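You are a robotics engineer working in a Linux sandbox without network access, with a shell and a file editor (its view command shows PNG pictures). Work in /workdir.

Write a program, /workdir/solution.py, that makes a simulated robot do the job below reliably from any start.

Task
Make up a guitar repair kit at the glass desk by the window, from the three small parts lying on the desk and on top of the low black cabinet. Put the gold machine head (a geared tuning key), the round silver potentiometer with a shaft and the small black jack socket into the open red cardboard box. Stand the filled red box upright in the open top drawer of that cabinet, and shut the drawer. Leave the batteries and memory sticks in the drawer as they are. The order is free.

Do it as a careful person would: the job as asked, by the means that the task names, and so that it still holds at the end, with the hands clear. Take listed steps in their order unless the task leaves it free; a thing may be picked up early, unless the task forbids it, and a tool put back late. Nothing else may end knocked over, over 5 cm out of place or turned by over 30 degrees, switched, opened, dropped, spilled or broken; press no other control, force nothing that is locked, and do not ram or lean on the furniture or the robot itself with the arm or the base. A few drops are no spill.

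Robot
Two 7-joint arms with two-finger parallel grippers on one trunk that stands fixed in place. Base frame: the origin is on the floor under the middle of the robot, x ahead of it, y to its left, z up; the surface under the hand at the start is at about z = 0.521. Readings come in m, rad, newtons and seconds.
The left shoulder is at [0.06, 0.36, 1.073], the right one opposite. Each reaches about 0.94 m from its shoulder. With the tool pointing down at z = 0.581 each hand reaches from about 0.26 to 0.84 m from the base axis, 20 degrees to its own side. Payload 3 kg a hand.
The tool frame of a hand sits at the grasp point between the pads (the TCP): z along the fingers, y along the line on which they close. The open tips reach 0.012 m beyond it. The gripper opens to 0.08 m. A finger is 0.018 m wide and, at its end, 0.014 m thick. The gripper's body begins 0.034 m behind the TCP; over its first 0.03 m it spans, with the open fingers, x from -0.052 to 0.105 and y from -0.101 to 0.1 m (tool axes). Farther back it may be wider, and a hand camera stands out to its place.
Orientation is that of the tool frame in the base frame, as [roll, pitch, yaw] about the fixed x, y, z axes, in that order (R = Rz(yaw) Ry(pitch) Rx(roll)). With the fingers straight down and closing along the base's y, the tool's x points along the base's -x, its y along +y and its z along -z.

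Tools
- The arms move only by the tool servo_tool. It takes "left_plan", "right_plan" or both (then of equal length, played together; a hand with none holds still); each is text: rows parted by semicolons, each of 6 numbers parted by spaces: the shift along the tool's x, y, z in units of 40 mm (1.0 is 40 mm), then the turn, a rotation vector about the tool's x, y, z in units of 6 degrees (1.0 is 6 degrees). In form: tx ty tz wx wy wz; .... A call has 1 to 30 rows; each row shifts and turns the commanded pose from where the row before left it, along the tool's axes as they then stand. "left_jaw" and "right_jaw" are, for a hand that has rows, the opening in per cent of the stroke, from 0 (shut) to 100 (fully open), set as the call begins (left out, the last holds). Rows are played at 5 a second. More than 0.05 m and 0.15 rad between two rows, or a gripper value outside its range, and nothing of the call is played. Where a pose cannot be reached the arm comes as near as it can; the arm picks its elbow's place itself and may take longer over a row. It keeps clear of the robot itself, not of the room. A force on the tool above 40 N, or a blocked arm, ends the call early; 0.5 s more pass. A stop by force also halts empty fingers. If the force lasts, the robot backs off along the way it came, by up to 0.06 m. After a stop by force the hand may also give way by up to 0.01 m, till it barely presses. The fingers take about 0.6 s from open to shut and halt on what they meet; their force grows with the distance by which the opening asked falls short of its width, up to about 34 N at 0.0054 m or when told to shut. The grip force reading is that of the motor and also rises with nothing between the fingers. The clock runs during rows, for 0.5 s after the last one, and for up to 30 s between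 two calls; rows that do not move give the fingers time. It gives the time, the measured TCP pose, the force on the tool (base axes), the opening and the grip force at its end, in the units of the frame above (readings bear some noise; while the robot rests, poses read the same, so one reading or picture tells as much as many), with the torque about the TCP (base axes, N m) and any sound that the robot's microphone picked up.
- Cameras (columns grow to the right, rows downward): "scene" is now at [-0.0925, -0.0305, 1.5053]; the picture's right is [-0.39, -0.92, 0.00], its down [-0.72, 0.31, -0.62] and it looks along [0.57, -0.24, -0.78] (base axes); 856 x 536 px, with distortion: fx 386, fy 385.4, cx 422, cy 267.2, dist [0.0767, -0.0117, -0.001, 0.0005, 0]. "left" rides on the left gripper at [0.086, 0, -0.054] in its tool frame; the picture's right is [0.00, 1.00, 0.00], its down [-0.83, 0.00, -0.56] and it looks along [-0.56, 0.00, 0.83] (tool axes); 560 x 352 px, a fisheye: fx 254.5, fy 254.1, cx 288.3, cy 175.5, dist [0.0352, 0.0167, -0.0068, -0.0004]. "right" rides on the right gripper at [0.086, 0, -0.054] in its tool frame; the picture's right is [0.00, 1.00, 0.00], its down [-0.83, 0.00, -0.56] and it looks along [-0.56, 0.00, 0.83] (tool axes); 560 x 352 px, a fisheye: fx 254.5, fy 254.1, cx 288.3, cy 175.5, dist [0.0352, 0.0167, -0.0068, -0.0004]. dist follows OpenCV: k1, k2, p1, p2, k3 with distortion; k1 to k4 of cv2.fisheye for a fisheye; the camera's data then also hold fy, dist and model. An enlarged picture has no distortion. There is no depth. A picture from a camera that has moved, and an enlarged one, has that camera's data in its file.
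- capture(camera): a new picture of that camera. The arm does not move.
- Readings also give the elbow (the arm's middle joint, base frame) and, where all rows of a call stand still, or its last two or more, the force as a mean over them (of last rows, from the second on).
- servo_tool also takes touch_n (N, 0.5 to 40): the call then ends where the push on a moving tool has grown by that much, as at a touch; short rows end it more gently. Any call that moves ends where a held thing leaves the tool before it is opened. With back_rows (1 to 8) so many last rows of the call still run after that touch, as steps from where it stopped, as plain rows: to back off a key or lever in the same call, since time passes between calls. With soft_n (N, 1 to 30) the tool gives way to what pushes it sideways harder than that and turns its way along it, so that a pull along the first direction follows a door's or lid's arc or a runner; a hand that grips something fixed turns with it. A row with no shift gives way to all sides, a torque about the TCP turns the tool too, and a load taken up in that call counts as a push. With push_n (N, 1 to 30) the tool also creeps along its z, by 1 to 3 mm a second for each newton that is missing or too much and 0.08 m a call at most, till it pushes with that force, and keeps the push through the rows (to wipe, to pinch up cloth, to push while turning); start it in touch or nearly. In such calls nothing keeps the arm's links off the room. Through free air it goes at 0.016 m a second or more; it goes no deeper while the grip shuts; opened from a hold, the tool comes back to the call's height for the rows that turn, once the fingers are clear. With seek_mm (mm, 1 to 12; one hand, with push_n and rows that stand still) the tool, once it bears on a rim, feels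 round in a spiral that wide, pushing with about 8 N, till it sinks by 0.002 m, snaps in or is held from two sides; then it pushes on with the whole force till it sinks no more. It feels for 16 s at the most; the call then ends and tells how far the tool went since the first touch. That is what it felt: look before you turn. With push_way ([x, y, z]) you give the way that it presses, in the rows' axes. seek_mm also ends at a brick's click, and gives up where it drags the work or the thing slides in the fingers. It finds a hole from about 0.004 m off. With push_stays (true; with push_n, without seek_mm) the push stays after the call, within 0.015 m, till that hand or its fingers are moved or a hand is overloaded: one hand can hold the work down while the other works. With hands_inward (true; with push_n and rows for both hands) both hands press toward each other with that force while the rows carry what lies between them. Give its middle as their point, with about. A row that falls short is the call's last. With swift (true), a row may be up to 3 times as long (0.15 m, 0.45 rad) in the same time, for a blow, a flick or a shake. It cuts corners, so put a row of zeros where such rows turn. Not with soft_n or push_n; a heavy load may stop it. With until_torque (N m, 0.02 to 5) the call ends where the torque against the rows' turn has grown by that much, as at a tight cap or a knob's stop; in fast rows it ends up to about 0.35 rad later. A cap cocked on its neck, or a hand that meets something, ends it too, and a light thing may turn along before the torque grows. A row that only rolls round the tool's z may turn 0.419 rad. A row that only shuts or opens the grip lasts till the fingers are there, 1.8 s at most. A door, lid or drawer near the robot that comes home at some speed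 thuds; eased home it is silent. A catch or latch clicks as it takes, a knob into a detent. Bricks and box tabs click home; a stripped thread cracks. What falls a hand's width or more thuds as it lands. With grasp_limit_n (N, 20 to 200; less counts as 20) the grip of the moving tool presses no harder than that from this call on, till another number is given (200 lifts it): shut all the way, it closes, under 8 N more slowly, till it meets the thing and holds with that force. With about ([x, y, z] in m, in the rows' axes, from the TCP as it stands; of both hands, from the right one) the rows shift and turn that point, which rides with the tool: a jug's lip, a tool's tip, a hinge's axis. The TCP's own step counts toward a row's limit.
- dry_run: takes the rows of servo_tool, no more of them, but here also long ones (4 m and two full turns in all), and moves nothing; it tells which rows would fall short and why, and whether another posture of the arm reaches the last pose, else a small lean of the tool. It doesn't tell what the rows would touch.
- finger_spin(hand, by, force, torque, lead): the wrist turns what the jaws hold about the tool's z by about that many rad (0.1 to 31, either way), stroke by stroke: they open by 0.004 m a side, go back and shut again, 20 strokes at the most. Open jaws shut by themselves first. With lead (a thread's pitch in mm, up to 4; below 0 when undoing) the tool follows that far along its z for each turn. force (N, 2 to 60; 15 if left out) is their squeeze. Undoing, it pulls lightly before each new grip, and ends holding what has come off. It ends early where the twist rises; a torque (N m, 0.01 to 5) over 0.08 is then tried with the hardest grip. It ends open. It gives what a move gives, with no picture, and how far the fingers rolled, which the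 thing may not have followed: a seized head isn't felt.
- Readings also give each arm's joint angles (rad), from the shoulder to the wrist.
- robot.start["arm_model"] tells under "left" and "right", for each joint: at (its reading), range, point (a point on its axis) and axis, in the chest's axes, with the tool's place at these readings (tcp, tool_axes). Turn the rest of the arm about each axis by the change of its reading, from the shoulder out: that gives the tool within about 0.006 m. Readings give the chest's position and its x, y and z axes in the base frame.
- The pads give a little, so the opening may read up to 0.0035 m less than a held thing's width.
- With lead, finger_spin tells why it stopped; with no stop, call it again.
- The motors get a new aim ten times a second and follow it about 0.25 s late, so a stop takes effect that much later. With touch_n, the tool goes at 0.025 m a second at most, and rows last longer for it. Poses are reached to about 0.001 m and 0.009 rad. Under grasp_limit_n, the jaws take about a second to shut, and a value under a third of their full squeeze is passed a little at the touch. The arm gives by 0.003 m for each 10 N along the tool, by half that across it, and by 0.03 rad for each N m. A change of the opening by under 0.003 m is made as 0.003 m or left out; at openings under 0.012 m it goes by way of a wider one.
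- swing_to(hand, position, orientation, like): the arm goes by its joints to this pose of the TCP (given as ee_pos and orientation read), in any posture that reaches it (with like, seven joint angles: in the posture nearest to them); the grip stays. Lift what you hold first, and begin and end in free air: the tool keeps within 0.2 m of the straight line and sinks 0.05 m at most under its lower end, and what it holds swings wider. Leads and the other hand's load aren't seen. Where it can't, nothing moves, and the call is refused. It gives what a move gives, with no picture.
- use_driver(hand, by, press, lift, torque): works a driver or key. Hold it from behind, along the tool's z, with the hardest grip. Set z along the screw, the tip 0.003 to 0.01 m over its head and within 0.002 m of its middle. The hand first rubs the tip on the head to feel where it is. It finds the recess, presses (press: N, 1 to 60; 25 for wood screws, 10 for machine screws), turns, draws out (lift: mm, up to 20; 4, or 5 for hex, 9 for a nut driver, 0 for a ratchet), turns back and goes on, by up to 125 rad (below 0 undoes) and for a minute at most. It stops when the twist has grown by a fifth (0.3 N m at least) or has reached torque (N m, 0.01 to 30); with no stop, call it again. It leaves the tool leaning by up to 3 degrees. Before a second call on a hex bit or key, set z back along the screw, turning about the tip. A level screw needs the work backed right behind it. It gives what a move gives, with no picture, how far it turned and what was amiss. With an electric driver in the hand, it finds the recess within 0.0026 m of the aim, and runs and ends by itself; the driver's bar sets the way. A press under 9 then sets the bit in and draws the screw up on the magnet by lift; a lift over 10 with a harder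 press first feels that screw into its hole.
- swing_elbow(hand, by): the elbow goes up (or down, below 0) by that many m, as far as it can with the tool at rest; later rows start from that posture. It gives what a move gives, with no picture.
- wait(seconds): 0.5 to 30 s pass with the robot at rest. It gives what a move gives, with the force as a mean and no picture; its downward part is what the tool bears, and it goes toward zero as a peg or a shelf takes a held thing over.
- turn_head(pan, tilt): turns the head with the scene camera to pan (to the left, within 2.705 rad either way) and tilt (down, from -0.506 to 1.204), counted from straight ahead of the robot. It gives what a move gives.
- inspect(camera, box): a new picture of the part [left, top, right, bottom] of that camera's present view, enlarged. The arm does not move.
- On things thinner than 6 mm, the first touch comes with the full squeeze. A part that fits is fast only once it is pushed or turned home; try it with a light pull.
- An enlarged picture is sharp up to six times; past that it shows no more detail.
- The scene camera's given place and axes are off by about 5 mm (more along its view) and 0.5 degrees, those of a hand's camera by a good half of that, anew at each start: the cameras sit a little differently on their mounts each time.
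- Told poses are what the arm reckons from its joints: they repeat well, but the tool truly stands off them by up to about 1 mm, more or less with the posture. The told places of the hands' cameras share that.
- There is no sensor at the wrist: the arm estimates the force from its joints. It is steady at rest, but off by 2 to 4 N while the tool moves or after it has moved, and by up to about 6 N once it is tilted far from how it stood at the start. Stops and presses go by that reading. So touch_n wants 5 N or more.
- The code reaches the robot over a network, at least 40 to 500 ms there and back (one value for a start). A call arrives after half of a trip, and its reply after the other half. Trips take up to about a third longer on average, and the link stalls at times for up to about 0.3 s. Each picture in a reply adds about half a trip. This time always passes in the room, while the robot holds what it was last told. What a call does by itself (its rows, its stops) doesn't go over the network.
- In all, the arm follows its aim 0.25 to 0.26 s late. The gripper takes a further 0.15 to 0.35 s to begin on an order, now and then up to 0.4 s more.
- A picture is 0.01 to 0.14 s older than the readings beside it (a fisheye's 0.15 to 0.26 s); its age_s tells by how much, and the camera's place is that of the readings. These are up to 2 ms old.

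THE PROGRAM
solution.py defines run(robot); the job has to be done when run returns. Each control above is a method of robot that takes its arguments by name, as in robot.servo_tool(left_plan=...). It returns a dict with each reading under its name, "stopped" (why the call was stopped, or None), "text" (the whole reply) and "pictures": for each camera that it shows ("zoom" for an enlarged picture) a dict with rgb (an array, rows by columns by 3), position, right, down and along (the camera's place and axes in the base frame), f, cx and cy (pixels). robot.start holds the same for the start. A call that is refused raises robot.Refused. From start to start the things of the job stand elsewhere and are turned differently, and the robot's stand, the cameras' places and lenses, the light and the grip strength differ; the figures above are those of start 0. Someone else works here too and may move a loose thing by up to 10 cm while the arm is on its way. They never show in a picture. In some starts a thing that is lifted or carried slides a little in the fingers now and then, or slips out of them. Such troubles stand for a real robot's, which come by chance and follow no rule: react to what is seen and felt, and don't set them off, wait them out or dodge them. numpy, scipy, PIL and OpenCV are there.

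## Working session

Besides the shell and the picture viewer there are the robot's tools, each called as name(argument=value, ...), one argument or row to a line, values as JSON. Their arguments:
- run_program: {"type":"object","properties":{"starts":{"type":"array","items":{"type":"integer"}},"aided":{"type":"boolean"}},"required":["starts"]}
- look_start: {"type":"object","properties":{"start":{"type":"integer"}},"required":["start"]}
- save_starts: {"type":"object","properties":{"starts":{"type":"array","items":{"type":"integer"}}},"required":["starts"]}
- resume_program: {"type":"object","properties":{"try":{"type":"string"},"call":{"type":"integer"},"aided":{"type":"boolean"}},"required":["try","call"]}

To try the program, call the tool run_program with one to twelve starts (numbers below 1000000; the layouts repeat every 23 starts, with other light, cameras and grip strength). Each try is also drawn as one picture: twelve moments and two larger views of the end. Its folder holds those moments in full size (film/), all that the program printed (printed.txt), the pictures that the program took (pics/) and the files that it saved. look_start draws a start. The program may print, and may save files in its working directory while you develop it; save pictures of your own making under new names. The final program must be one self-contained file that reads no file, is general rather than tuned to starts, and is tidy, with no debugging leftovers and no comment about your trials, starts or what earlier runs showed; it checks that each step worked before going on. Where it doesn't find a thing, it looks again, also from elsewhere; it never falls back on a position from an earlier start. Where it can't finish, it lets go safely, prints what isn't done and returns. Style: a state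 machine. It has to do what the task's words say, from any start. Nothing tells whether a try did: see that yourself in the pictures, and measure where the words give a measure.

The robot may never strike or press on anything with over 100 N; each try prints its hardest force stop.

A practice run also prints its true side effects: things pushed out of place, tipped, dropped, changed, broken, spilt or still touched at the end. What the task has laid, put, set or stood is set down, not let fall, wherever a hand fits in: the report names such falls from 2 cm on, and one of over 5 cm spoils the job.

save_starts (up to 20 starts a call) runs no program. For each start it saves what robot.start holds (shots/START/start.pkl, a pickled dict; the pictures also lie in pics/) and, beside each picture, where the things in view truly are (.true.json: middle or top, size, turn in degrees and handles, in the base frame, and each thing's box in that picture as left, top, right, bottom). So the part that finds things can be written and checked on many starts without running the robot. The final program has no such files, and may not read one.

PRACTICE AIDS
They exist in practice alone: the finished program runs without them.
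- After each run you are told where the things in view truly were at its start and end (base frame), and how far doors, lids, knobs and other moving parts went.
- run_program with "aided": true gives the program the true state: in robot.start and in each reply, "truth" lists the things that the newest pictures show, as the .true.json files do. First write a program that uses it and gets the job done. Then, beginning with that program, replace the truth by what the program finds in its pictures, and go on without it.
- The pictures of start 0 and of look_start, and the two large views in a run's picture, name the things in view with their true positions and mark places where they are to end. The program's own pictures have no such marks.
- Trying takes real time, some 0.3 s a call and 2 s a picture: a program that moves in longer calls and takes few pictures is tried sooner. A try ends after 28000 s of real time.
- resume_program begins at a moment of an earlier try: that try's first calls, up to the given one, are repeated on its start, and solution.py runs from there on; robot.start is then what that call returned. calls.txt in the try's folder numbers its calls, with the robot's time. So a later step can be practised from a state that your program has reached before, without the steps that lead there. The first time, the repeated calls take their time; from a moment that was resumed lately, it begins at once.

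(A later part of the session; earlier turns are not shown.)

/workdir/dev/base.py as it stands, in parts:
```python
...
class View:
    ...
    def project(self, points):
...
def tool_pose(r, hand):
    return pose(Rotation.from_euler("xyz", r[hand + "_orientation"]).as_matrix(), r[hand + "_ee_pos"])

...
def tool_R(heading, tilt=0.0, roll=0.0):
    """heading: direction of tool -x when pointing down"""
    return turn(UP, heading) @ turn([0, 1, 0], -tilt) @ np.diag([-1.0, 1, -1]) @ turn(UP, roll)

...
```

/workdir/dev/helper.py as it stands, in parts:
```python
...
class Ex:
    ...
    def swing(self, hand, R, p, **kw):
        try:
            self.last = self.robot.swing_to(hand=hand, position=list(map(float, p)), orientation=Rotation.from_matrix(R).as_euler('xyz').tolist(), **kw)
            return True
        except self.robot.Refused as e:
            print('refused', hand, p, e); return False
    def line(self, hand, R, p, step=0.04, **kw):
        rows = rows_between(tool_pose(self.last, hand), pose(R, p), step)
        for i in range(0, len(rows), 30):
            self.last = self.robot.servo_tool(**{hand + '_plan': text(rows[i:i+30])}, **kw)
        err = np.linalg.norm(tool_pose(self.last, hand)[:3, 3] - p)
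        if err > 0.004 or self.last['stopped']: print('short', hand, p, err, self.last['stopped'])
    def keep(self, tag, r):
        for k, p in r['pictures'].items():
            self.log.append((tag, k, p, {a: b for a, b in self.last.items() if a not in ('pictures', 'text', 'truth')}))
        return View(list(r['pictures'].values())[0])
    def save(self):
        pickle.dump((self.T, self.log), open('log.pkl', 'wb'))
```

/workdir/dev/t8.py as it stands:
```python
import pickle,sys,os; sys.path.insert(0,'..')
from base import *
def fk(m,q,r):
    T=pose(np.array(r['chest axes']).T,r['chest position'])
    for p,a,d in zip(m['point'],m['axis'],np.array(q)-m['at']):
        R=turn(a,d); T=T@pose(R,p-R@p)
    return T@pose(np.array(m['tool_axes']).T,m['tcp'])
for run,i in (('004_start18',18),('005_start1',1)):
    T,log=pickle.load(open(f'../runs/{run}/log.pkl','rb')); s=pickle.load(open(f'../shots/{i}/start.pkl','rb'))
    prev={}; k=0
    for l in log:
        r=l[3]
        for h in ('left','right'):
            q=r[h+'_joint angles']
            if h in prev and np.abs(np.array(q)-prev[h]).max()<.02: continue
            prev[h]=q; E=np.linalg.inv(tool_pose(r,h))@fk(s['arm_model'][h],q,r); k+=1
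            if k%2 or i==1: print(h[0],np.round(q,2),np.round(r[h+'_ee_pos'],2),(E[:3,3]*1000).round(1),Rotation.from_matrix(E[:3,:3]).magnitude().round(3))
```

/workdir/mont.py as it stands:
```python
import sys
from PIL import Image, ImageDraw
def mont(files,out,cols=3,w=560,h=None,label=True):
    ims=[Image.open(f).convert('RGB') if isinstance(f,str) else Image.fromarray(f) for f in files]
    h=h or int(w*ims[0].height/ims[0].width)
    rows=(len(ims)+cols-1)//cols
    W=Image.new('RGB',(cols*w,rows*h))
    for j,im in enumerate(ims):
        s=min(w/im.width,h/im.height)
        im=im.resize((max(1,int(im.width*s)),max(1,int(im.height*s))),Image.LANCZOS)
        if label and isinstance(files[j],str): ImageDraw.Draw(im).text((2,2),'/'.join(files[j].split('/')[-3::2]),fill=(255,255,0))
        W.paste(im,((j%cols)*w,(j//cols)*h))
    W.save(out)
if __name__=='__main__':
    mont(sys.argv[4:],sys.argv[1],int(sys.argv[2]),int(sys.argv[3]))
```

```bash
cd /workdir/dev; sed -i 's/Rotation.from_matrix(E\[:3,:3\]).magnitude().round(3)/round(Rotation.from_matrix(E[:3,:3]).magnitude(),3)/' t8.py; python3 t8.py
```

```text
l [ 0.72 -0.46  0.11  2.38  0.05  1.22  0.8 ] [0.33 0.05 1.13] [ 0.2 -0.4  0.2] 0.002
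l [ 0.54  0.45 -0.06  1.34  0.28  1.83  0.49] [0.55 0.03 1.1 ] [ 0.2 -0.2 -0.2] 0.002
l [ 0.69  0.47 -0.26  1.33  0.35  1.86  2.01] [0.55 0.03 1.1 ] [-0.4 -0.2 -0.6] 0.001
l [ 0.49  0.12 -0.33  2.53  0.07  0.5   0.1 ] [0.52 0.29 0.88] [-0.4 -0.4  0.1] 0.002
l [ 0.04  0.28 -0.07  2.27  0.03  0.59 -1.54] [0.6  0.37 0.87] [ 0.2 -0.   0.3] 0.0
l [ 0.02  0.22  0.1   2.25 -0.04  0.66 -2.74] [0.6  0.29 0.91] [ 0.4  0.1 -0.4] 0.002
l [ 0.34  0.61 -0.15  1.66  0.11  0.88  0.14] [0.73 0.22 0.9 ] [ 0.4 -0.1  1. ] 0.003
l [ 0.62  0.75 -0.37  1.55  0.32  0.9   1.64] [0.73 0.14 0.87] [-0.4 -0.2 -0.3] 0.001
l [ 0.26  0.82 -0.11  1.24  0.09  1.09  0.14] [0.8  0.22 0.92] [-0.4  0.2 -0.4] 0.002
l [ 0.29  0.53 -0.09  1.64  0.06  0.96  0.17] [0.73 0.22 0.95] [-0.4  0.3 -0.2] 0.001
l [ 0.56  0.29  0.    2.14 -0.    0.72  0.57] [0.54 0.05 0.91] [-0.5 -0.1 -0.3] 0.002
l [ 0.18  0.38  0.22  2.01 -0.12  0.76 -1.03] [0.62 0.13 0.91] [ 0.2  0.1 -0. ] 0.002
l [ 0.09  0.46  0.46  1.84 -0.26  0.9  -2.23] [0.62 0.05 0.94] [ 0.2 -0.5  0.3] 0.002
l [-0.12 -0.51 -0.57  2.7  -0.34  0.9  -0.42] [0.35 0.6  1.  ] [-0.4 -0.5 -0.3] 0.002
r [ 0.05  0.51  0.03  1.95 -0.02  0.69  0.09] [ 0.68 -0.31  0.86] [ 0.3 -1.4  0.7] 0.003
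r [-0.23  0.74  0.3   1.58 -0.26  0.86 -1.34] [ 0.76 -0.35  0.86] [-0.2 -0.  -0.1] 0.002
r [-0.36  0.75  0.54  1.56 -0.44  0.96 -2.58] [ 0.76 -0.31  0.89] [-0.4 -0.3  0.4] 0.002
l [ 0.01 -0.48 -0.28  2.2  -0.13  1.4  -0.22] [0.45 0.5  1.2 ] [-0.2 -0.2 -0.4] 0.002
r [-0.01  0.02 -0.04  1.97  0.    1.15 -0.05] [ 0.62 -0.39  1.1 ] [-0.1 -0.2 -0.1] 0.001
r [-0.02 -0.52  0.06  3.03  0.49  0.02 -0.45] [ 0.45 -0.39  1.  ] [-0.8  0.  -0.4] 0.001
r [-1.49 -0.99  1.83  2.78  2.86  0.84 -1.92] [ 0.5  -0.39  0.86] [0.5 0.4 0. ] 0.001
r [-1.37 -1.09  1.67  2.05  2.85 -0.57 -1.51] [ 0.54 -0.27  1.07] [ 0.4  0.4 -0.2] 0.004
r [-1.26 -1.72  1.6   2.36  2.86  0.13 -1.1 ] [ 0.59 -0.28  1.09] [-0.6 -0.1  0. ] 0.002
r [-1.24 -1.73  1.59  2.4   2.85  0.22 -1.11] [ 0.59 -0.29  1.09] [-0.3 -0.4 -0.2] 0.002
l [ 0.24  0.07  0.12  1.98 -0.16  0.81  0.45] [0.65 0.15 1.1 ] [-0.3 -0.6 -0.8] 0.002
r [-0.83 -0.92  0.39  2.31  0.31  1.71 -0.54] [ 0.35 -0.4   1.25] [-0.3  0.1 -0.2] 0.002
l [ 1.7  -0.96 -1.32  2.76 -2.86  1.34  2.08] [0.55 0.2  1.1 ] [0.2 0.2 0.1] 0.001
l [ 1.68 -0.96 -1.31  2.75 -2.86  1.31  2.07] [0.56 0.2  1.1 ] [0.2 0.  0.1] 0.0
l [ 2.31 -1.12 -1.7   2.05 -2.51  0.23  1.37] [0.6  0.   1.05] [-0.1 -0.3  0.2] 0.002
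l [ 1.51 -0.92 -1.12  2.6  -1.96  1.73  2.02] [0.55 0.4  1.1 ] [-0.1  0.3  0.8] 0.001
l [ 0.85 -1.46 -0.73  2.27 -0.87  2.08  0.72] [0.3 0.6 1.2] [0.1 0.2 0.1] 0.001
```

```bash
cd /workdir/dev; mkdir -p src; cat > src/10_geometry.py <<'E'
# ---------------------------------------------------------------- geometry

UP = np.array([0.0, 0.0, 1.0])


def unit(v):
    v = np.asarray(v, float)
    return v / np.maximum(np.linalg.norm(v, axis=-1, keepdims=True), 1e-12)


def turn(axis, angle):
    """Rotation matrices about an axis, for one angle or many."""
    return Rotation.from_rotvec(unit(axis) * np.asarray(angle, float)[..., None]).as_matrix()


def pose(R=np.eye(3), p=(0, 0, 0)):
    """Homogeneous transforms, one or many."""
    R, p = np.asarray(R, float), np.asarray(p, float)
    T = np.zeros(np.broadcast_shapes(R.shape[:-2], p.shape[:-1]) + (4, 4))
    T[..., :3, :3], T[..., :3, 3], T[..., 3, 3] = R, p, 1
    return T


def level(heading, p):
    return pose(turn(UP, heading), p)


def apply(T, points):
    """Points moved by one transform, or by each of many."""
    moved = np.asarray(points, float) @ np.swapaxes(T[..., :3, :3], -1, -2)
    return moved + (T[:3, 3] if T.ndim == 2 else T[..., None, :3, 3])


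def shifted(T, by):
    return pose(T[..., :3, :3], T[..., :3, 3] + by)


def heading_of(v):
    return math.atan2(v[1], v[0])


def grid(*axes):
    """Every combination of the given values, one to a row."""
    return np.stack(np.meshgrid(*axes, indexing="ij"), -1).reshape(-1, len(axes)).astype(float)


def tool_axes(heading, tilt=0.0):
    """Fingers down and the camera looking toward `heading`; `tilt` leans the fingers that way."""
    return turn(UP, heading) @ turn([0, -1, 0], tilt) @ np.diag([-1.0, 1.0, -1.0])


def between(A, B, step, angle=0.12):
    """Poses along the straight way from A (left out) to B."""
    spin = Rotation.from_matrix(A[:3, :3].T @ B[:3, :3]).as_rotvec()
    shift = B[:3, 3] - A[:3, 3]
    n = math.ceil(max(np.linalg.norm(shift) / step, np.linalg.norm(spin) / angle, 1))
    s = np.arange(1, n + 1)[:, None] / n
    return pose(A[:3, :3] @ Rotation.from_rotvec(s * spin).as_matrix(), A[:3, 3] + s * shift)


def gap(A, B):
    return float(np.linalg.norm(A[:3, 3] - B[:3, 3]))


def slab(x0, x1, y0, y1, z0, z1, frame=np.eye(4), radius=0.0):
    """An obstacle: a box in `frame`, grown all round by `radius`."""
    low, high = np.array([x0, y0, z0]), np.array([x1, y1, z1])
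    return frame @ pose(p=(low + high) / 2), (high - low) / 2, radius


def capsule(a, b, radius, frame=np.eye(4)):
    a, b = apply(frame, [a, b])
    length = np.linalg.norm(b - a)
    R = Rotation.align_vectors([b - a], [UP])[0].as_matrix() if length > 1e-6 else np.eye(3)
    return slab(0, 0, 0, 0, 0, length, pose(R, a), radius)


def clearance(balls, obstacles):
    """Least distance from each set of balls (x, y, z, radius) to the obstacles."""
    least = np.full(balls.shape[:-2], np.inf)
    for frame, half, radius in obstacles:
        out = np.abs((balls[..., :3] - frame[:3, 3]) @ frame[:3, :3]) - half
        depth = np.minimum(np.maximum(np.maximum(out[..., 0], out[..., 1]), out[..., 2]), 0)
        out = np.maximum(out, 0)
        distance = np.sqrt(np.einsum("...i,...i", out, out)) + depth - radius - balls[..., 3]
        least = np.minimum(least, distance.min(-1))
    return least


def carried(T, balls):
    centres = apply(T, balls[:, :3])
    return np.concatenate([centres, np.broadcast_to(balls[:, 3:], centres.shape[:-1] + (1,))], -1)


E
cat > src/40_arm.py <<'E'
# ---------------------------------------------------------------- arms

JAW_STROKE = 0.08
WRIST_BACK, WRIST_SIDE = 0.207, 0.088
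STRETCH = 0.714


def hand_balls(opening):
    """Balls that fill the gripper, in the tool frame."""
    finger = np.r_[grid([-0.006, 0.006], [0.003, 0.011], [0.009], [0.003]),
                   grid([-0.003, 0.003], [0.007], [0.002, -0.006], [0.007]),
                   grid([-0.005, 0.005], [0.014], [-0.015], [0.006]),
                   grid([-0.006, 0.006], [0.019], [-0.023, -0.031], [0.006])] + [0, opening / 2, 0, 0]
    body = np.r_[grid([-0.012, 0.012], np.linspace(-0.093, 0.093, 17), [-0.043], [0.009]),
                 grid([0], np.linspace(-0.08, 0.08, 7), [-0.068, -0.095], [0.029]),
                 grid([-0.045], [-0.012, 0.012], [-0.056, -0.078], [0.013]),
                 [[0.092, 0, -0.06, 0.022], [0.065, 0, -0.075, 0.012], [0.04, 0, -0.088, 0.012],
                  [0, 0, -0.14, 0.052], [0, -0.085, -0.12, 0.022], [0, 0.085, -0.12, 0.022],
                  [0.04, -0.04, -0.135, 0.036], [0.04, 0.04, -0.135, 0.036]]]
    return np.r_[finger, finger * [1, -1, 1, 1], body]


class Arm:
    """Kinematics and bulk of one arm."""

    def __init__(self, name, start):
        model = start["arm_model"][name]
        chest = pose(np.array(start["chest axes"]).T, start["chest position"])
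        self.name, self.side = name, 1 if name == "left" else -1
        self.zero = np.array(model["at"])
        self.low, self.high = (np.array(model["range"]) + [0.06, -0.06]).T
        self.pivots = apply(chest, model["point"])
        self.axes = unit(np.array(model["axis"]) @ chest[:3, :3].T)
        self.tool = chest @ pose(Rotation.from_matrix(np.array(model["tool_axes"]).T).as_matrix(), model["tcp"])
        self.shoulder = self.pivots[0]
        shoulder, _, upper, elbow, wrist, _, flange = self.pivots
        fore = self.axes[4] * np.sign(self.axes[4] @ (wrist - elbow))
        bulge = self.axes[5] * self.side * -1
        self.links = [
            (2, np.array([[*(shoulder + s * (upper - shoulder)), 0.075] for s in (0.5, 0.75, 1.0)]
                         + [[*(elbow + s * self.axes[3]), 0.07] for s in (-0.05, 0.05)])),
            (4, np.array([[*(wrist - s * fore), 0.07] for s in (0.38, 0.31, 0.24)]
                         + [[*(wrist - s * fore + b * bulge), r] for s, b, r in
                            ((0.18, 0.04, 0.06), (0.12, 0.07, 0.05), (0.06, 0.08, 0.05), (0, 0.075, 0.06), (0, 0, 0.06))])),
            (5, np.array([[*(flange - s * self.tool[:3, 2]), 0.058] for s in (0.08, 0.14)]))]

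    def motions(self, q):
        """The rigid motion of each link away from the model's posture."""
        T, out = np.eye(4), []
        for pivot, axis, angle in zip(self.pivots, self.axes, np.moveaxis(q - self.zero, -1, 0)):
            K = np.cross(np.eye(3), axis)
            R = np.eye(3) + np.sin(angle)[..., None, None] * K + (1 - np.cos(angle))[..., None, None] * (K @ K)
            T = T @ pose(R, pivot - R @ pivot)
            out.append(T)
        return out

    def forward(self, q):
        return self.motions(q)[-1] @ self.tool

    def balls(self, q, in_hand):
        motions = self.motions(q)
        return np.concatenate([carried(motions[i], balls) for i, balls in self.links]
                              + [carried(motions[-1] @ self.tool, in_hand)], -2)

    def seed(self, targets):
        """Elbow-up postures from which to solve for the targets."""
        away = targets[:, :3, 3] - self.shoulder
        bearing = np.arctan2(away[:, 1], away[:, 0])
        q = np.tile([0.0, 0.4, 0.0, 1.7, 0.0, 0.8, 0.0], (len(targets), 1))
        q[:, 0] = -self.side * bearing
        roll = self.side * (np.arctan2(-targets[:, 0, 1], targets[:, 1, 1]) - bearing) * -1
        middle = (self.low[6] + self.high[6]) / 2
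        q[:, 6] = (-roll - middle + np.pi) % (2 * np.pi) - np.pi + middle
        return np.clip(q, self.low, self.high)

    def solve(self, targets, q=None, rounds=60):
        """Joint angles for many tool poses, and whether each is reached."""
        tidy = 0.15 if q is None else 0.0
        q = self.seed(targets) if q is None else np.broadcast_to(q, (len(targets), 7)).copy()
        weight = np.array([1, 1, 1, 0.2, 0.2, 0.2])
        for i in range(rounds):
            motions = self.motions(q)
            T = motions[-1] @ self.tool
            spin = Rotation.from_matrix(targets[:, :3, :3] @ T[:, :3, :3].transpose(0, 2, 1)).as_rotvec()
            error = np.c_[targets[:, :3, 3] - T[:, :3, 3], spin] * weight
            miss = np.linalg.norm(error, axis=1)
            if miss.max() < 2e-4 and not tidy:
                break
            axes = np.stack([M[:, :3, :3] @ a for M, a in zip(motions, self.axes)], 1)
            pivots = np.stack([apply(M, p[None])[:, 0] for M, p in zip(motions, self.pivots)], 1)
            J = (np.concatenate([np.cross(axes, T[:, None, :3, 3] - pivots), axes], 2) * weight).transpose(0, 2, 1)
            wish = -q * [0, 0, 1, 0, 0.3, 0, 0] * (tidy if i < rounds - 25 else 0)
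            damping = (1e-5 + 0.05 * np.minimum(miss, 0.2))[:, None, None] * np.eye(6)
            for _ in range(2):
                rest = error[..., None] - J @ wish[..., None]
                step = wish + (J.transpose(0, 2, 1) @ np.linalg.solve(J @ J.transpose(0, 2, 1) + damping, rest))[..., 0]
                stuck = ((q <= self.low) & (step < 0)) | ((q >= self.high) & (step > 0))
                if not stuck.any():
                    break
                J, wish = J * ~stuck[:, None], wish * ~stuck
            step *= np.minimum(1, 0.4 / (np.abs(step).max(1, keepdims=True) + 1e-9))
            q = np.clip(q + step, self.low, self.high)
        return q, miss < 8e-4

    def shortfall(self, targets):
        """How far each pose lies beyond the stretched arm (below 0: within), and the way back."""
        local = np.einsum("...ji,...j->...i", targets[..., :3, :3], self.shoulder - targets[..., :3, 3])
        local[..., 2] += WRIST_BACK
        local[..., :2] -= WRIST_SIDE * unit(local[..., :2])
        back = np.einsum("...ij,...j->...i", targets[..., :3, :3], local)
        return np.linalg.norm(back, axis=-1) - STRETCH, unit(back)


E
cat > src/00_head.py <<'E'
import math

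import cv2
import numpy as np
from scipy import ndimage
from scipy.spatial import ConvexHull
from scipy.spatial.transform import Rotation

E
cat > t10.py <<'E'
import pickle,sys,time; sys.path.insert(0,'..')
import mont
from base import View, tool_pose
for f in ('00_head','10_geometry','40_arm'): exec(open(f'src/{f}.py').read())
ims=[]
for i in (1,16,5,14):
    s=pickle.load(open(f'../shots/{i}/start.pkl','rb')); v=View(s['pictures']['scene']); im=v.rgb.copy()
    for h in ('left','right'):
        a=Arm(h,s); q=np.array(s[h+'_joint angles'])
        for b in a.balls(q,hand_balls(.08)):
            if b[3]<.02: continue
            d=unit(b[:3]-v.eye); ring=b[:3]+turn(d,np.linspace(0,6.28,24))@unit(np.cross(d,UP))*b[3]
            cv2.polylines(im,[v.project(ring).astype(np.int32)],True,(0,255,0),1)
    ims.append(im)
mont.mont(ims,'/tmp/m.png',2,700)
for h in ('left','right'):
    a=Arm(h,s); g=grid(np.arange(-3.1,3.1,.3),[0,.4],[.5,.7],[-.2,0,.2]); T=pose(tool_axes(g[:,0],g[:,1]),np.c_[g[:,2],g[:,3]+.36*a.side,g[:,0]*0+.8])
    t=time.time(); q,ok=a.solve(T); print(h,len(T),ok.mean(),time.time()-t, np.abs(q[ok,6]-a.seed(T)[ok,6]).mean(),np.abs(q[ok,0]-a.seed(T)[ok,0]).mean())
E
python3 t10.py
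```

```text
left 252 1.0 0.10203719139099121 0.15800253391107758 0.1652454222532423
right 252 1.0 0.10141658782958984 0.15808452591009303 0.16214578072082061
```

View /tmp/m.png

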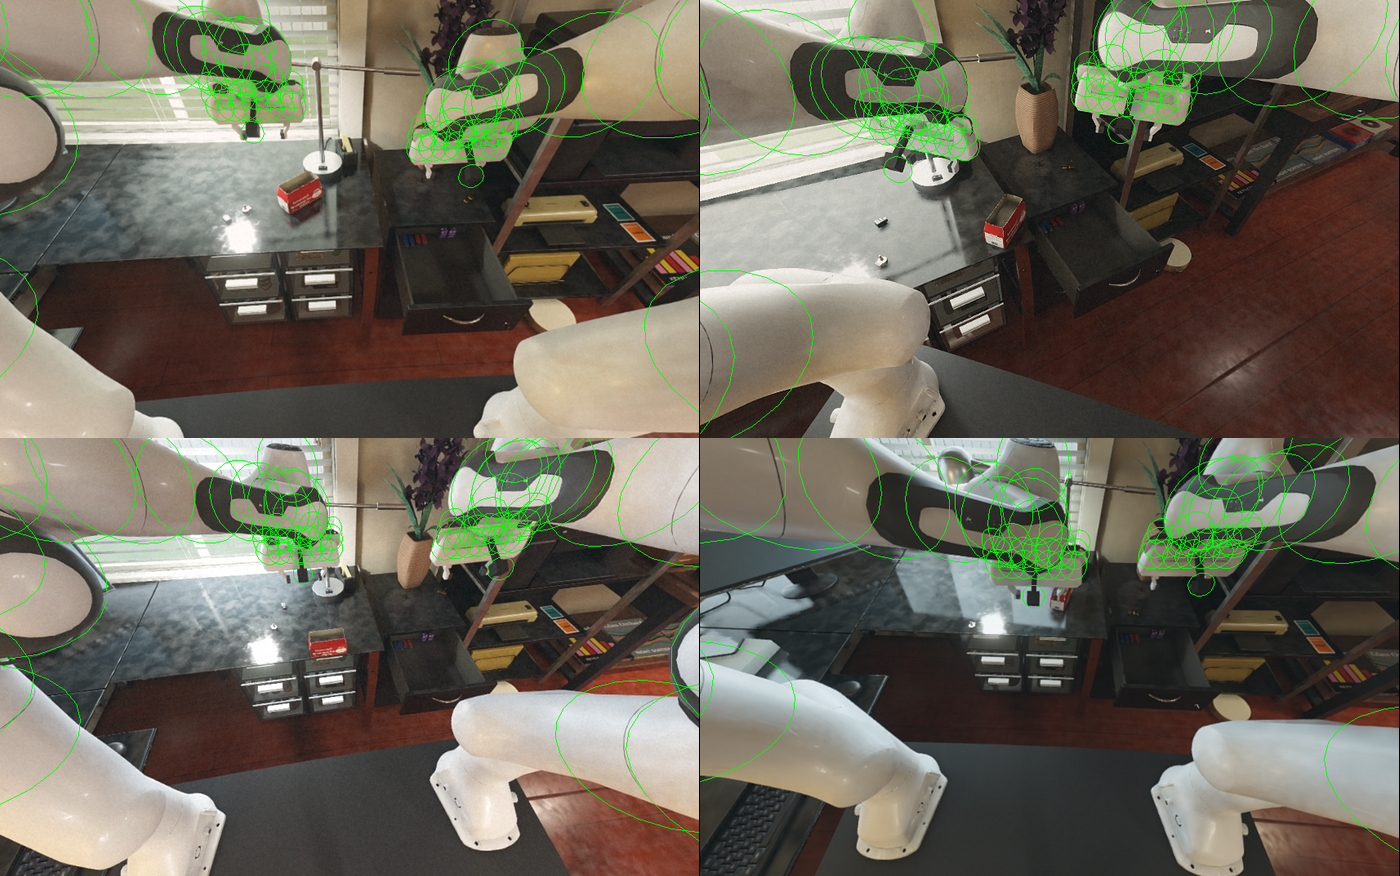

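```bash
cd /workdir/dev; cat > exp3.py <<'E'
def run(robot):
    e = Ex(robot); T = e.T
    arms = {h: Arm(h, robot.start) for h in ('left', 'right')}
    def st(tag, h):
        r = e.last
        print(tag, r[h+'_ee_pos'], 'F', r[h+'_contact_force'], 'w', r[h+'_grip_width'], r[h+'_grip_force'], r['stopped'], [l for l in r['text'].split('\n') if not l.startswith(('left_', 'right_', 'chest', 'head', 'clock', 'left j', 'right j'))])
    def jaw(h, v, **kw):
        e.last = robot.servo_tool(**{h+'_plan': '0 0 0 0 0 0', h+'_jaw': v}, **kw); st('jaw %s' % v, h)
    def tr(n):
        r = robot.capture(camera='scene')
        print('   truth', [(t['centre'], t.get('yaw'), t.get('tilt'), t.get('foot_top_z'), t.get('now')) for t in r['truth'] if t['name'] in n])
    # reach
    a = arms['left']; R = tool_axes(np.pi + 0.5, -0.85); d = np.array([np.cos(.5), np.sin(.5), 0])
    for dist in (0.86, 0.90, 0.915):
        G = pose(R, a.shoulder + d * dist + [0, 0, -.2]); q, ok = a.solve(G[None])
        print(dist, a.shortfall(G)[0], ok, q.round(2))
        if e.swing('left', R, G[:3, 3], like=q[0].tolist()): print('   got', e.last['left_joint angles'], e.last['left_ee_pos'], G[:3, 3].round(4), e.last['clock'])
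    for dist in (0.90, 0.915, 0.925, 0.94):
        G = pose(R, a.shoulder + d * dist + [0, 0, -.2])
        e.line('left', R, G[:3, 3], step=0.005); e.last = robot.wait(seconds=0.5)
        H = tool_pose(e.last, 'left'); print(dist, 'servo', a.shortfall(G)[0], a.shortfall(H)[0], np.linalg.norm(H[:3, 3] - a.shoulder), (H[:3, 3] - G[:3, 3]).round(4), Rotation.from_matrix(H[:3, :3].T @ R).magnitude(), e.last['left_joint angles'])
    e.swing('left', tool_R(0), [0.55, 0.3, 1.0])
    B = level(np.radians(T['tea box']['yaw']), T['tea box']['centre'][:2] + [0.75])
    for h, n, loc, dy, slot in (('left', 'two hundred fifty k potentiometer', [0, .0025, .031], 0, 0.035), ('left', 'jack socket', [0, .003, .017], np.pi/2, -0.035), ('right', 'spare machine head', [0, .0115, .035], 0, 0)):
        t = T[n]; M = level(np.radians(t['yaw']), t['centre'][:2] + [t['foot_top_z'][0]]); p = apply(M, loc)
        hd = (np.radians(t['yaw']) + dy + np.pi/2) % np.pi - np.pi/2
        R = tool_R(hd)
        if h == 'right': e.line('left', tool_R(0), [0.4, 0.5, 1.1])
        e.line(h, R, p + [0, 0, .1], **{h+'_jaw': 70}); e.line(h, R, p, step=0.015); st('at', h)
        jaw(h, 0); e.line(h, R, np.r_[p[:2], 0.89], step=0.02); st('lifted', h); tr([n])
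        e.keep('held', robot.inspect(camera=h, box=[228, 220, 348, 340]))
        R = tool_R(np.radians(T['tea box']['yaw']) + np.pi/2); p = apply(B, [slot, 0, 0.14])
        e.line(h, R, p); tr([n])
        e.line(h, R, p - [0, 0, 0.091], step=0.008, touch_n=6); st('down', h); tr([n, 'tea box'])
        e.keep('in', robot.capture(camera=h))
        jaw(h, (e.last[h+'_grip_width'] + 0.012) / .08 * 100)
        e.line(h, R, p + [0, 0, 0.03], step=0.02); tr([n, 'tea box'])
        jaw(h, 100)
        e.keep('after', robot.inspect(camera=h, box=[168, 60, 408, 300]))
    h = 'right'; R = tool_R(np.radians(T['tea box']['yaw']))
    e.line(h, R, apply(B, [0, 0, .15])); e.line(h, R, apply(B, [0, 0, .052]), step=0.01, touch_n=6); st('around', h)
    jaw(h, 0, grasp_limit_n=25); e.keep('box', robot.capture(camera=h))
    e.line(h, R, apply(B, [0, 0, .09]), step=0.01); st('lifted', h); tr(['tea box'])
    o = np.array(T['vcab']['top'])
    e.line(h, tool_R(0), [o[0] - 0.08, o[1], 0.84], step=0.025); tr(['tea box'])
    e.line(h, tool_R(0), [o[0] - 0.08, o[1], o[2] + 0.07], step=0.02)
    e.line(h, tool_R(0), [o[0] - 0.08, o[1], o[2] + 0.045], step=0.005, touch_n=6); st('down', h); tr(['tea box'])
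    jaw(h, 100); e.line(h, tool_R(0), [o[0] - 0.08, o[1], 0.8], step=0.02); tr(list(T))
    e.keep('drawer', robot.capture(camera=h))
    x0 = o[0] - 0.214; y = o[1] + 0.09
    e.line(h, tool_R(0), [x0 - 0.035, y, 0.75], right_jaw=0); e.line(h, tool_R(0), [x0 - 0.035, y, 0.648], step=0.02); st('behind', h)
    for k in range(1, 6):
        e.line(h, tool_R(0, min(k * 0.1, 0.45)), [x0 - 0.012 + k * 0.056, y, 0.648], step=0.01); st('push', h); tr(['vase cabinet top drawer'])
    e.line(h, tool_R(0, .45), [x0 + 0.3, y, 0.648], step=0.003, touch_n=15); st('push', h); tr(list(T))
    e.line(h, tool_R(0, .45), [x0 + 0.2, y, 0.7], step=0.02); tr(list(T))
    e.keep('shut', robot.capture(camera=h))
    e.save()
E
cat base.py src/00_head.py src/10_geometry.py src/40_arm.py helper.py exp3.py > ../solution.py
```

```text
(no output)
```

run_program(
  starts=[18],
  aided=true,
)

```text
start 18: the program ran to its end; ended at 141 s after 93 calls; force stops 0; side effects: none; picture: runs/006_start18/film.png
truly, at the start (base frame, m): spare machine head middle [0.759, -0.31, 0.708], turned 26.0 degrees; tea box middle [0.621, 0.053, 0.789], turned -4.0 degrees; two hundred fifty k potentiometer middle [0.597, 0.292, 0.765], turned -99.0 degrees; jack socket middle [0.729, 0.218, 0.758], turned -55.0 degrees; vcab top [0.579, -0.388, 0.521], turned -90.0 degrees; vase cabinet top drawer middle [0.52, -0.388, 0.563], slid to 0.3 (shut 0.0, open 0.328)
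truly, at the end (base frame, m): spare machine head middle [0.81, -0.389, 0.549], turned 88.0 degrees; tea box middle [0.804, -0.389, 0.56], turned 0.0 degrees; jack socket middle [0.763, -0.391, 0.532], turned -1.0 degrees; vase cabinet top drawer middle [0.82, -0.388, 0.563], slid to -0.0 (shut 0.0, open 0.328); vase cabinet lock middle [0.66, -0.523, 0.555], turned to 0.0 degrees (shut 0.0, open 90.0); egg shaker middle [0.737, -0.023, 0.488], turned -91.0 degrees; vase cabinet middle drawer middle [0.817, -0.388, 0.368], slid to 0.0 (shut 0.0, open 0.328); desk lamp switch middle [0.871, 0.014, 0.791], turned to 7.0 degrees (shut -7.0, open 7.0); riff ideas tape case middle [0.749, 0.084, 0.554], turned -88.0 degrees
truly, parts that move: vase cabinet top drawer slides from 0 (shut) to 328 (open) mm: 300 at the start, -0 to 300 on the way, -0 at the end; east blind slat four turns from -3 (shut) to 80 (open) degrees: 39 at the start, 39 to 39 on the way, 39 at the end; east blind slat three turns from -3 (shut) to 80 (open) degrees: 39 at the start, 39 to 39 on the way, 39 at the end; east blind slat five turns from -3 (shut) to 80 (open) degrees: 39 at the start, 39 to 39 on the way, 39 at the end; east blind slat two turns from -3 (shut) to 80 (open) degrees: 39 at the start, 39 to 39 on the way, 39 at the end; east blind slat six turns from -3 (shut) to 80 (open) degrees: 39 at the start, 39 to 39 on the way, 39 at the end; east blind slat one turns from -3 (shut) to 80 (open) degrees: 39 at the start, 39 to 39 on the way, 39 at the end; east blind slat seven turns from -3 (shut) to 80 (open) degrees: 39 at the start, 39 to 39 on the way, 39 at the end
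 force on the tool changed by as much as was asked; the commanded pose now lies on the row's line, as far along as the tool got ["stopped in row 5 (right hand): the force on the tool changed by as much as was asked; the commanded pose now lies on the row's line, as far along as the tool got"]
   truth [([0.505, -0.389, 0.56], 0.0, 0, [0.521, 0.599], None)]
jaw 100 [0.4989, -0.3876, 0.5735] F [0.9, -0.7, -0.1] w 0.08 0.1 None []
   truth [([0.51, -0.389, 0.549], 88.0, 23, [0.524, 0.574], None), ([0.504, -0.389, 0.56], 0.0, 0, [0.521, 0.599], None), ([0.463, -0.391, 0.532], -1.0, 0, [0.524, 0.54], None), ([0.52, -0.388, 0.563], None, None, None, 0.2999)]
behind [0.3293, -0.2976, 0.6479] F [-1.6, -0.9, 0.7] w 0.0 0.0 None []
push [0.4082, -0.2976, 0.6474] F [-7.0, -0.9, -0.7] w 0.0 0.1 None []
   truth [([0.573, -0.388, 0.563], None, None, None, 0.247)]
push [0.4654, -0.2973, 0.6486] F [-5.2, -1.2, -1.6] w 0.0 0.2 None []
   truth [([0.632, -0.388, 0.563], None, None, None, 0.1887)]
push [0.5218, -0.2992, 0.6484] F [-5.2, 0.7, 0.4] w 0.0 0.0 None []
   truth [([0.689, -0.388, 0.563], None, None, None, 0.1317)]
push [0.5756, -0.2981, 0.6482] F [-6.7, -2.2, 0.3] w 0.0 0.5 None []
   truth [([0.744, -0.388, 0.563], None, None, None, 0.0765)]
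push [0.6341, -0.298, 0.6483] F [-4.0, 1.2, -0.7] w 0.0 0.0 None []
   truth [([0.802, -0.388, 0.563], None, None, None, 0.0179)]
short right [np.float64(0.665), np.float64(-0.29800000000000004), 0.648] 0.01300038460969522 stopped in row 10 (right hand): the force on the tool changed by as much as was asked; the commanded pose now lies on the row's line, as far along as the tool got
push [0.652, -0.2979, 0.648] F [-3.4, -0.6, 0.6] w 0.0 0.0 stopped in row 10 (right hand): the force on the tool changed by as much as was asked; the commanded pose now lies on the row's line, as far along as the tool got ['heard: thud', "stopped in row 10 (right hand): the force on the tool changed by as much as was asked; the commanded pose now lies on the row's line, as far along as the tool got"]
   truth [([0.81, -0.389, 0.549], 88.0, 23, [0.524, 0.574], None), ([0.804, -0.389, 0.56], 0.0, 0, [0.521, 0.599], None), ([0.763, -0.391, 0.532], -1.0, 0, [0.524, 0.54], None), ([0.82, -0.388, 0.563], None, None, None, -0.0)]
   truth [([0.81, -0.389, 0.549], 88.0, 23, [0.524, 0.574], None), ([0.804, -0.389, 0.56], 0.0, 0, [0.521, 0.599], None), ([0.763, -0.391, 0.532], -1.0, 0, [0.524, 0.54], None), ([0.82, -0.388, 0.563], None, None, None, -0.0)]
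```

```bash
cd /workdir; sed 's/stopped in row.*//' runs/006_start18/printed.txt | cut -c1-230 | head -58; python3 -c "
import pickle,mont
T,log=pickle.load(open('runs/006_start18/log.pkl','rb'))
mont.mont([l[2]['rgb'] for l in log],'/tmp/m.png',6,320,300)"
```

```text
0.86 -0.05475001602247909 [ True] [[-0.5   1.06 -0.    1.29 -0.   -0.06 -3.14]]
   got [-0.518, 1.059, 0.005, 1.293, -0.117, -0.065, -3.04] [0.8145, 0.7723, 0.8733] [0.8147 0.7722 0.873 ] 6.2
0.9 -0.015485106444960706 [ True] [[-0.5   1.24 -0.    0.95 -0.    0.1  -3.14]]
   got [-0.531, 1.237, 0.042, 0.949, -0.126, 0.105, -3.06] [0.8498, 0.7913, 0.8731] [0.8498 0.7914 0.873 ] 7.7
0.915 -0.000739704107153849 [ True] [[-0.5   1.36 -0.    0.73 -0.    0.21 -3.14]]
   got [-0.532, 1.354, 0.059, 0.733, -0.122, 0.206, -3.081] [0.8628, 0.7985, 0.8729] [0.863  0.7986 0.873 ] 9.0
0.9 servo -0.015485106444960706 -0.01572928231944204 0.9217702587955419 [-0.0002  0.      0.    ] 0.0031782559003987994 [-0.513, 1.236, 0.017, 0.955, -0.058, 0.099, -3.105]
0.915 servo -0.000739704107153849 0.0001518211855842111 0.937447203846702 [ 0.0007  0.0002 -0.0006] 0.006498851429083501 [-0.518, 1.365, 0.038, 0.712, -0.056, 0.218, -3.119]
0.925 servo 0.009096382568127614 0.005388028659822575 0.9426149638107809 [-0.0033 -0.0019  0.0004] 0.002892001610670898 [-0.508, 1.501, 0.026, 0.459, -0.038, 0.335, -3.131]
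short left [0.88492761 0.81056001 0.873     ] 0.01876699294914113 None
0.94 servo 0.023858774876367783 0.005417321030806721 0.9426406473306782 [-0.0164 -0.009   0.0005] 0.002892001610670898 [-0.508, 1.499, 0.026, 0.459, -0.038, 0.335, -3.131]
at [0.5997, 0.2919, 0.781] F [0.7, -0.2, 1.5] w 0.056 0.0 None []
jaw 0 [0.5996, 0.2922, 0.7812] F [1.4, 0.0, 2.0] w 0.005 28.3 None []
lifted [0.5993, 0.2918, 0.8896] F [0.8, -0.7, 0.7] w 0.005 27.8 None []
   truth [([0.597, 0.292, 0.873], -99.0, 0, [0.858, 0.888], None)]
   truth [([0.654, 0.05, 0.872], -94.0, 0, [0.857, 0.887], None)]
short left [0.65591474 0.05055852 0.799     ] 0.012676214277322979 
down [0.6565, 0.0493, 0.8116] F [1.8, 0.1, 1.7] w 0.005 27.6 
   truth [([0.622, 0.053, 0.789], -4.0, 0, [0.75, 0.828], None), ([0.654, 0.05, 0.795], -94.0, 0, [0.78, 0.81], None)]
jaw 21.250000000000004 [0.6566, 0.0505, 0.8115] F [0.4, 1.1, 2.5] w 0.0168 0.0 None []
   truth [([0.627, 0.052, 0.789], -3.0, 0, [0.75, 0.828], None), ([0.656, 0.051, 0.768], -94.0, 0, [0.753, 0.783], None)]
jaw 100 [0.6557, 0.0511, 0.9195] F [-0.3, -0.8, -1.3] w 0.08 0.1 None []
at [0.7312, 0.2196, 0.7672] F [1.7, -1.1, 1.5] w 0.056 0.1 None []
jaw 0 [0.7311, 0.2198, 0.7671] F [0.6, -1.2, 1.0] w 0.0172 27.9 None []
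lifted [0.7319, 0.2193, 0.8906] F [0.9, -0.3, 0.0] w 0.0172 28.0 None []
   truth [([0.729, 0.217, 0.882], -55.0, 0, [0.873, 0.89], None)]
   truth [([0.585, 0.052, 0.88], -4.0, 0, [0.872, 0.888], None)]
short left [0.58608526 0.05544148 0.799     ] 0.04380342984122884 
down [0.586, 0.0549, 0.8428] F [0.5, -0.1, 0.9] w 0.0172 27.9 
   truth [([0.627, 0.052, 0.789], -3.0, 0, [0.75, 0.828], None), ([0.586, 0.052, 0.834], -4.0, 0, [0.826, 0.842], None)]
jaw 36.5 [0.5859, 0.055, 0.8429] F [1.1, 0.0, 0.6] w 0.0291 0.1 None []
   truth [([0.627, 0.052, 0.789], -3.0, 0, [0.75, 0.828], None), ([0.586, 0.052, 0.761], -4.0, 0, [0.753, 0.769], None)]
jaw 100 [0.587, 0.0553, 0.92] F [-0.2, 0.3, 0.2] w 0.08 0.0 None []
at [0.7546, -0.2992, 0.7251] F [-0.7, 0.6, -0.8] w 0.056 0.1 None []
jaw 0 [0.7545, -0.299, 0.7251] F [-0.7, 0.2, -0.9] w 0.005 28.5 None []
lifted [0.7533, -0.2999, 0.8899] F [0.1, -0.8, -1.2] w 0.005 28.0 None []
   truth [([0.758, -0.311, 0.873], 26.0, 0, [0.855, 0.891], None)]
   truth [([0.632, 0.051, 0.873], 86.0, 0, [0.855, 0.891], None)]
short right [0.621 0.053 0.799] 0.004813522618623409 
down [0.6207, 0.0532, 0.8038] F [-1.4, -0.1, -0.1] w 0.005 28.0 
   truth [([0.633, 0.051, 0.787], 86.0, 1, [0.768, 0.805], None), ([0.627, 0.052, 0.789], -3.0, 0, [0.75, 0.828], None)]
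jaw 21.250000000000004 [0.6208, 0.053, 0.8038] F [-1.5, -0.1, -0.4] w 0.017 0.1 None []
   truth [([0.633, 0.051, 0.778], 84.0, 23, [0.753, 0.803], None), ([0.627, 0.052, 0.789], -3.0, 0, [0.75, 0.828], None)]
jaw 100 [0.6212, 0.0532, 0.9198] F [0.0, -0.3, -0.1] w 0.08 0.1 None []
around [0.6207, 0.0532, 0.8025] F [-2.1, -1.2, 0.9] w 0.08 0.1 None []
jaw 0 [0.6213, 0.0532, 0.802] F [-2.2, -1.4, 0.9] w 0.0643 25.1 None []
lifted [0.6203, 0.0525, 0.8398] F [-1.0, -0.6, -2.9] w 0.0643 25.5 None []
   truth [([0.626, 0.052, 0.827], -4.0, 0, [0.788, 0.866], None)]
   truth [([0.505, -0.389, 0.827], 0.0, 0, [0.788, 0.867], None)]
short right [np.float64(0.49899999999999994), np.float64(-0.388), np.float64(0.5660000000000001)] 0.0071630998876184935 
down [0.4999, -0.3877, 0.5731] F [0.4, -0.9, -1.9] w 0.0643 25.4 
   truth [([0.505, -0.389, 0.56], 0.0, 0, [0.521, 0.599], None)]
jaw 100 [0.4989, -0.3876, 0.5735] F [0.9, -0.7, -0.1] w 0.08 0.1 None []
   truth [([0.51, -0.389, 0.549], 88.0, 23, [0.524, 0.574], None), ([0.504, -0.389, 0.56], 0.0, 0, [0.521, 0.599], None), ([0.463, -0.391, 0.532], -1.0, 0, [0.524, 0.54], None), ([0.52, -0.388, 0.563], None, None, None, 0.2999)]
behind [0.3293, -0.2976, 0.6479] F [-1.6, -0.9, 0.7] w 0.0 0.0 None []
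push [0.4082, -0.2976, 0.6474] F [-7.0, -0.9, -0.7] w 0.0 0.1 None []
   truth [([0.573, -0.388, 0.563], None, None, None, 0.247)]
push [0.4654, -0.2973, 0.6486] F [-5.2, -1.2, -1.6] w 0.0 0.2 None []
```

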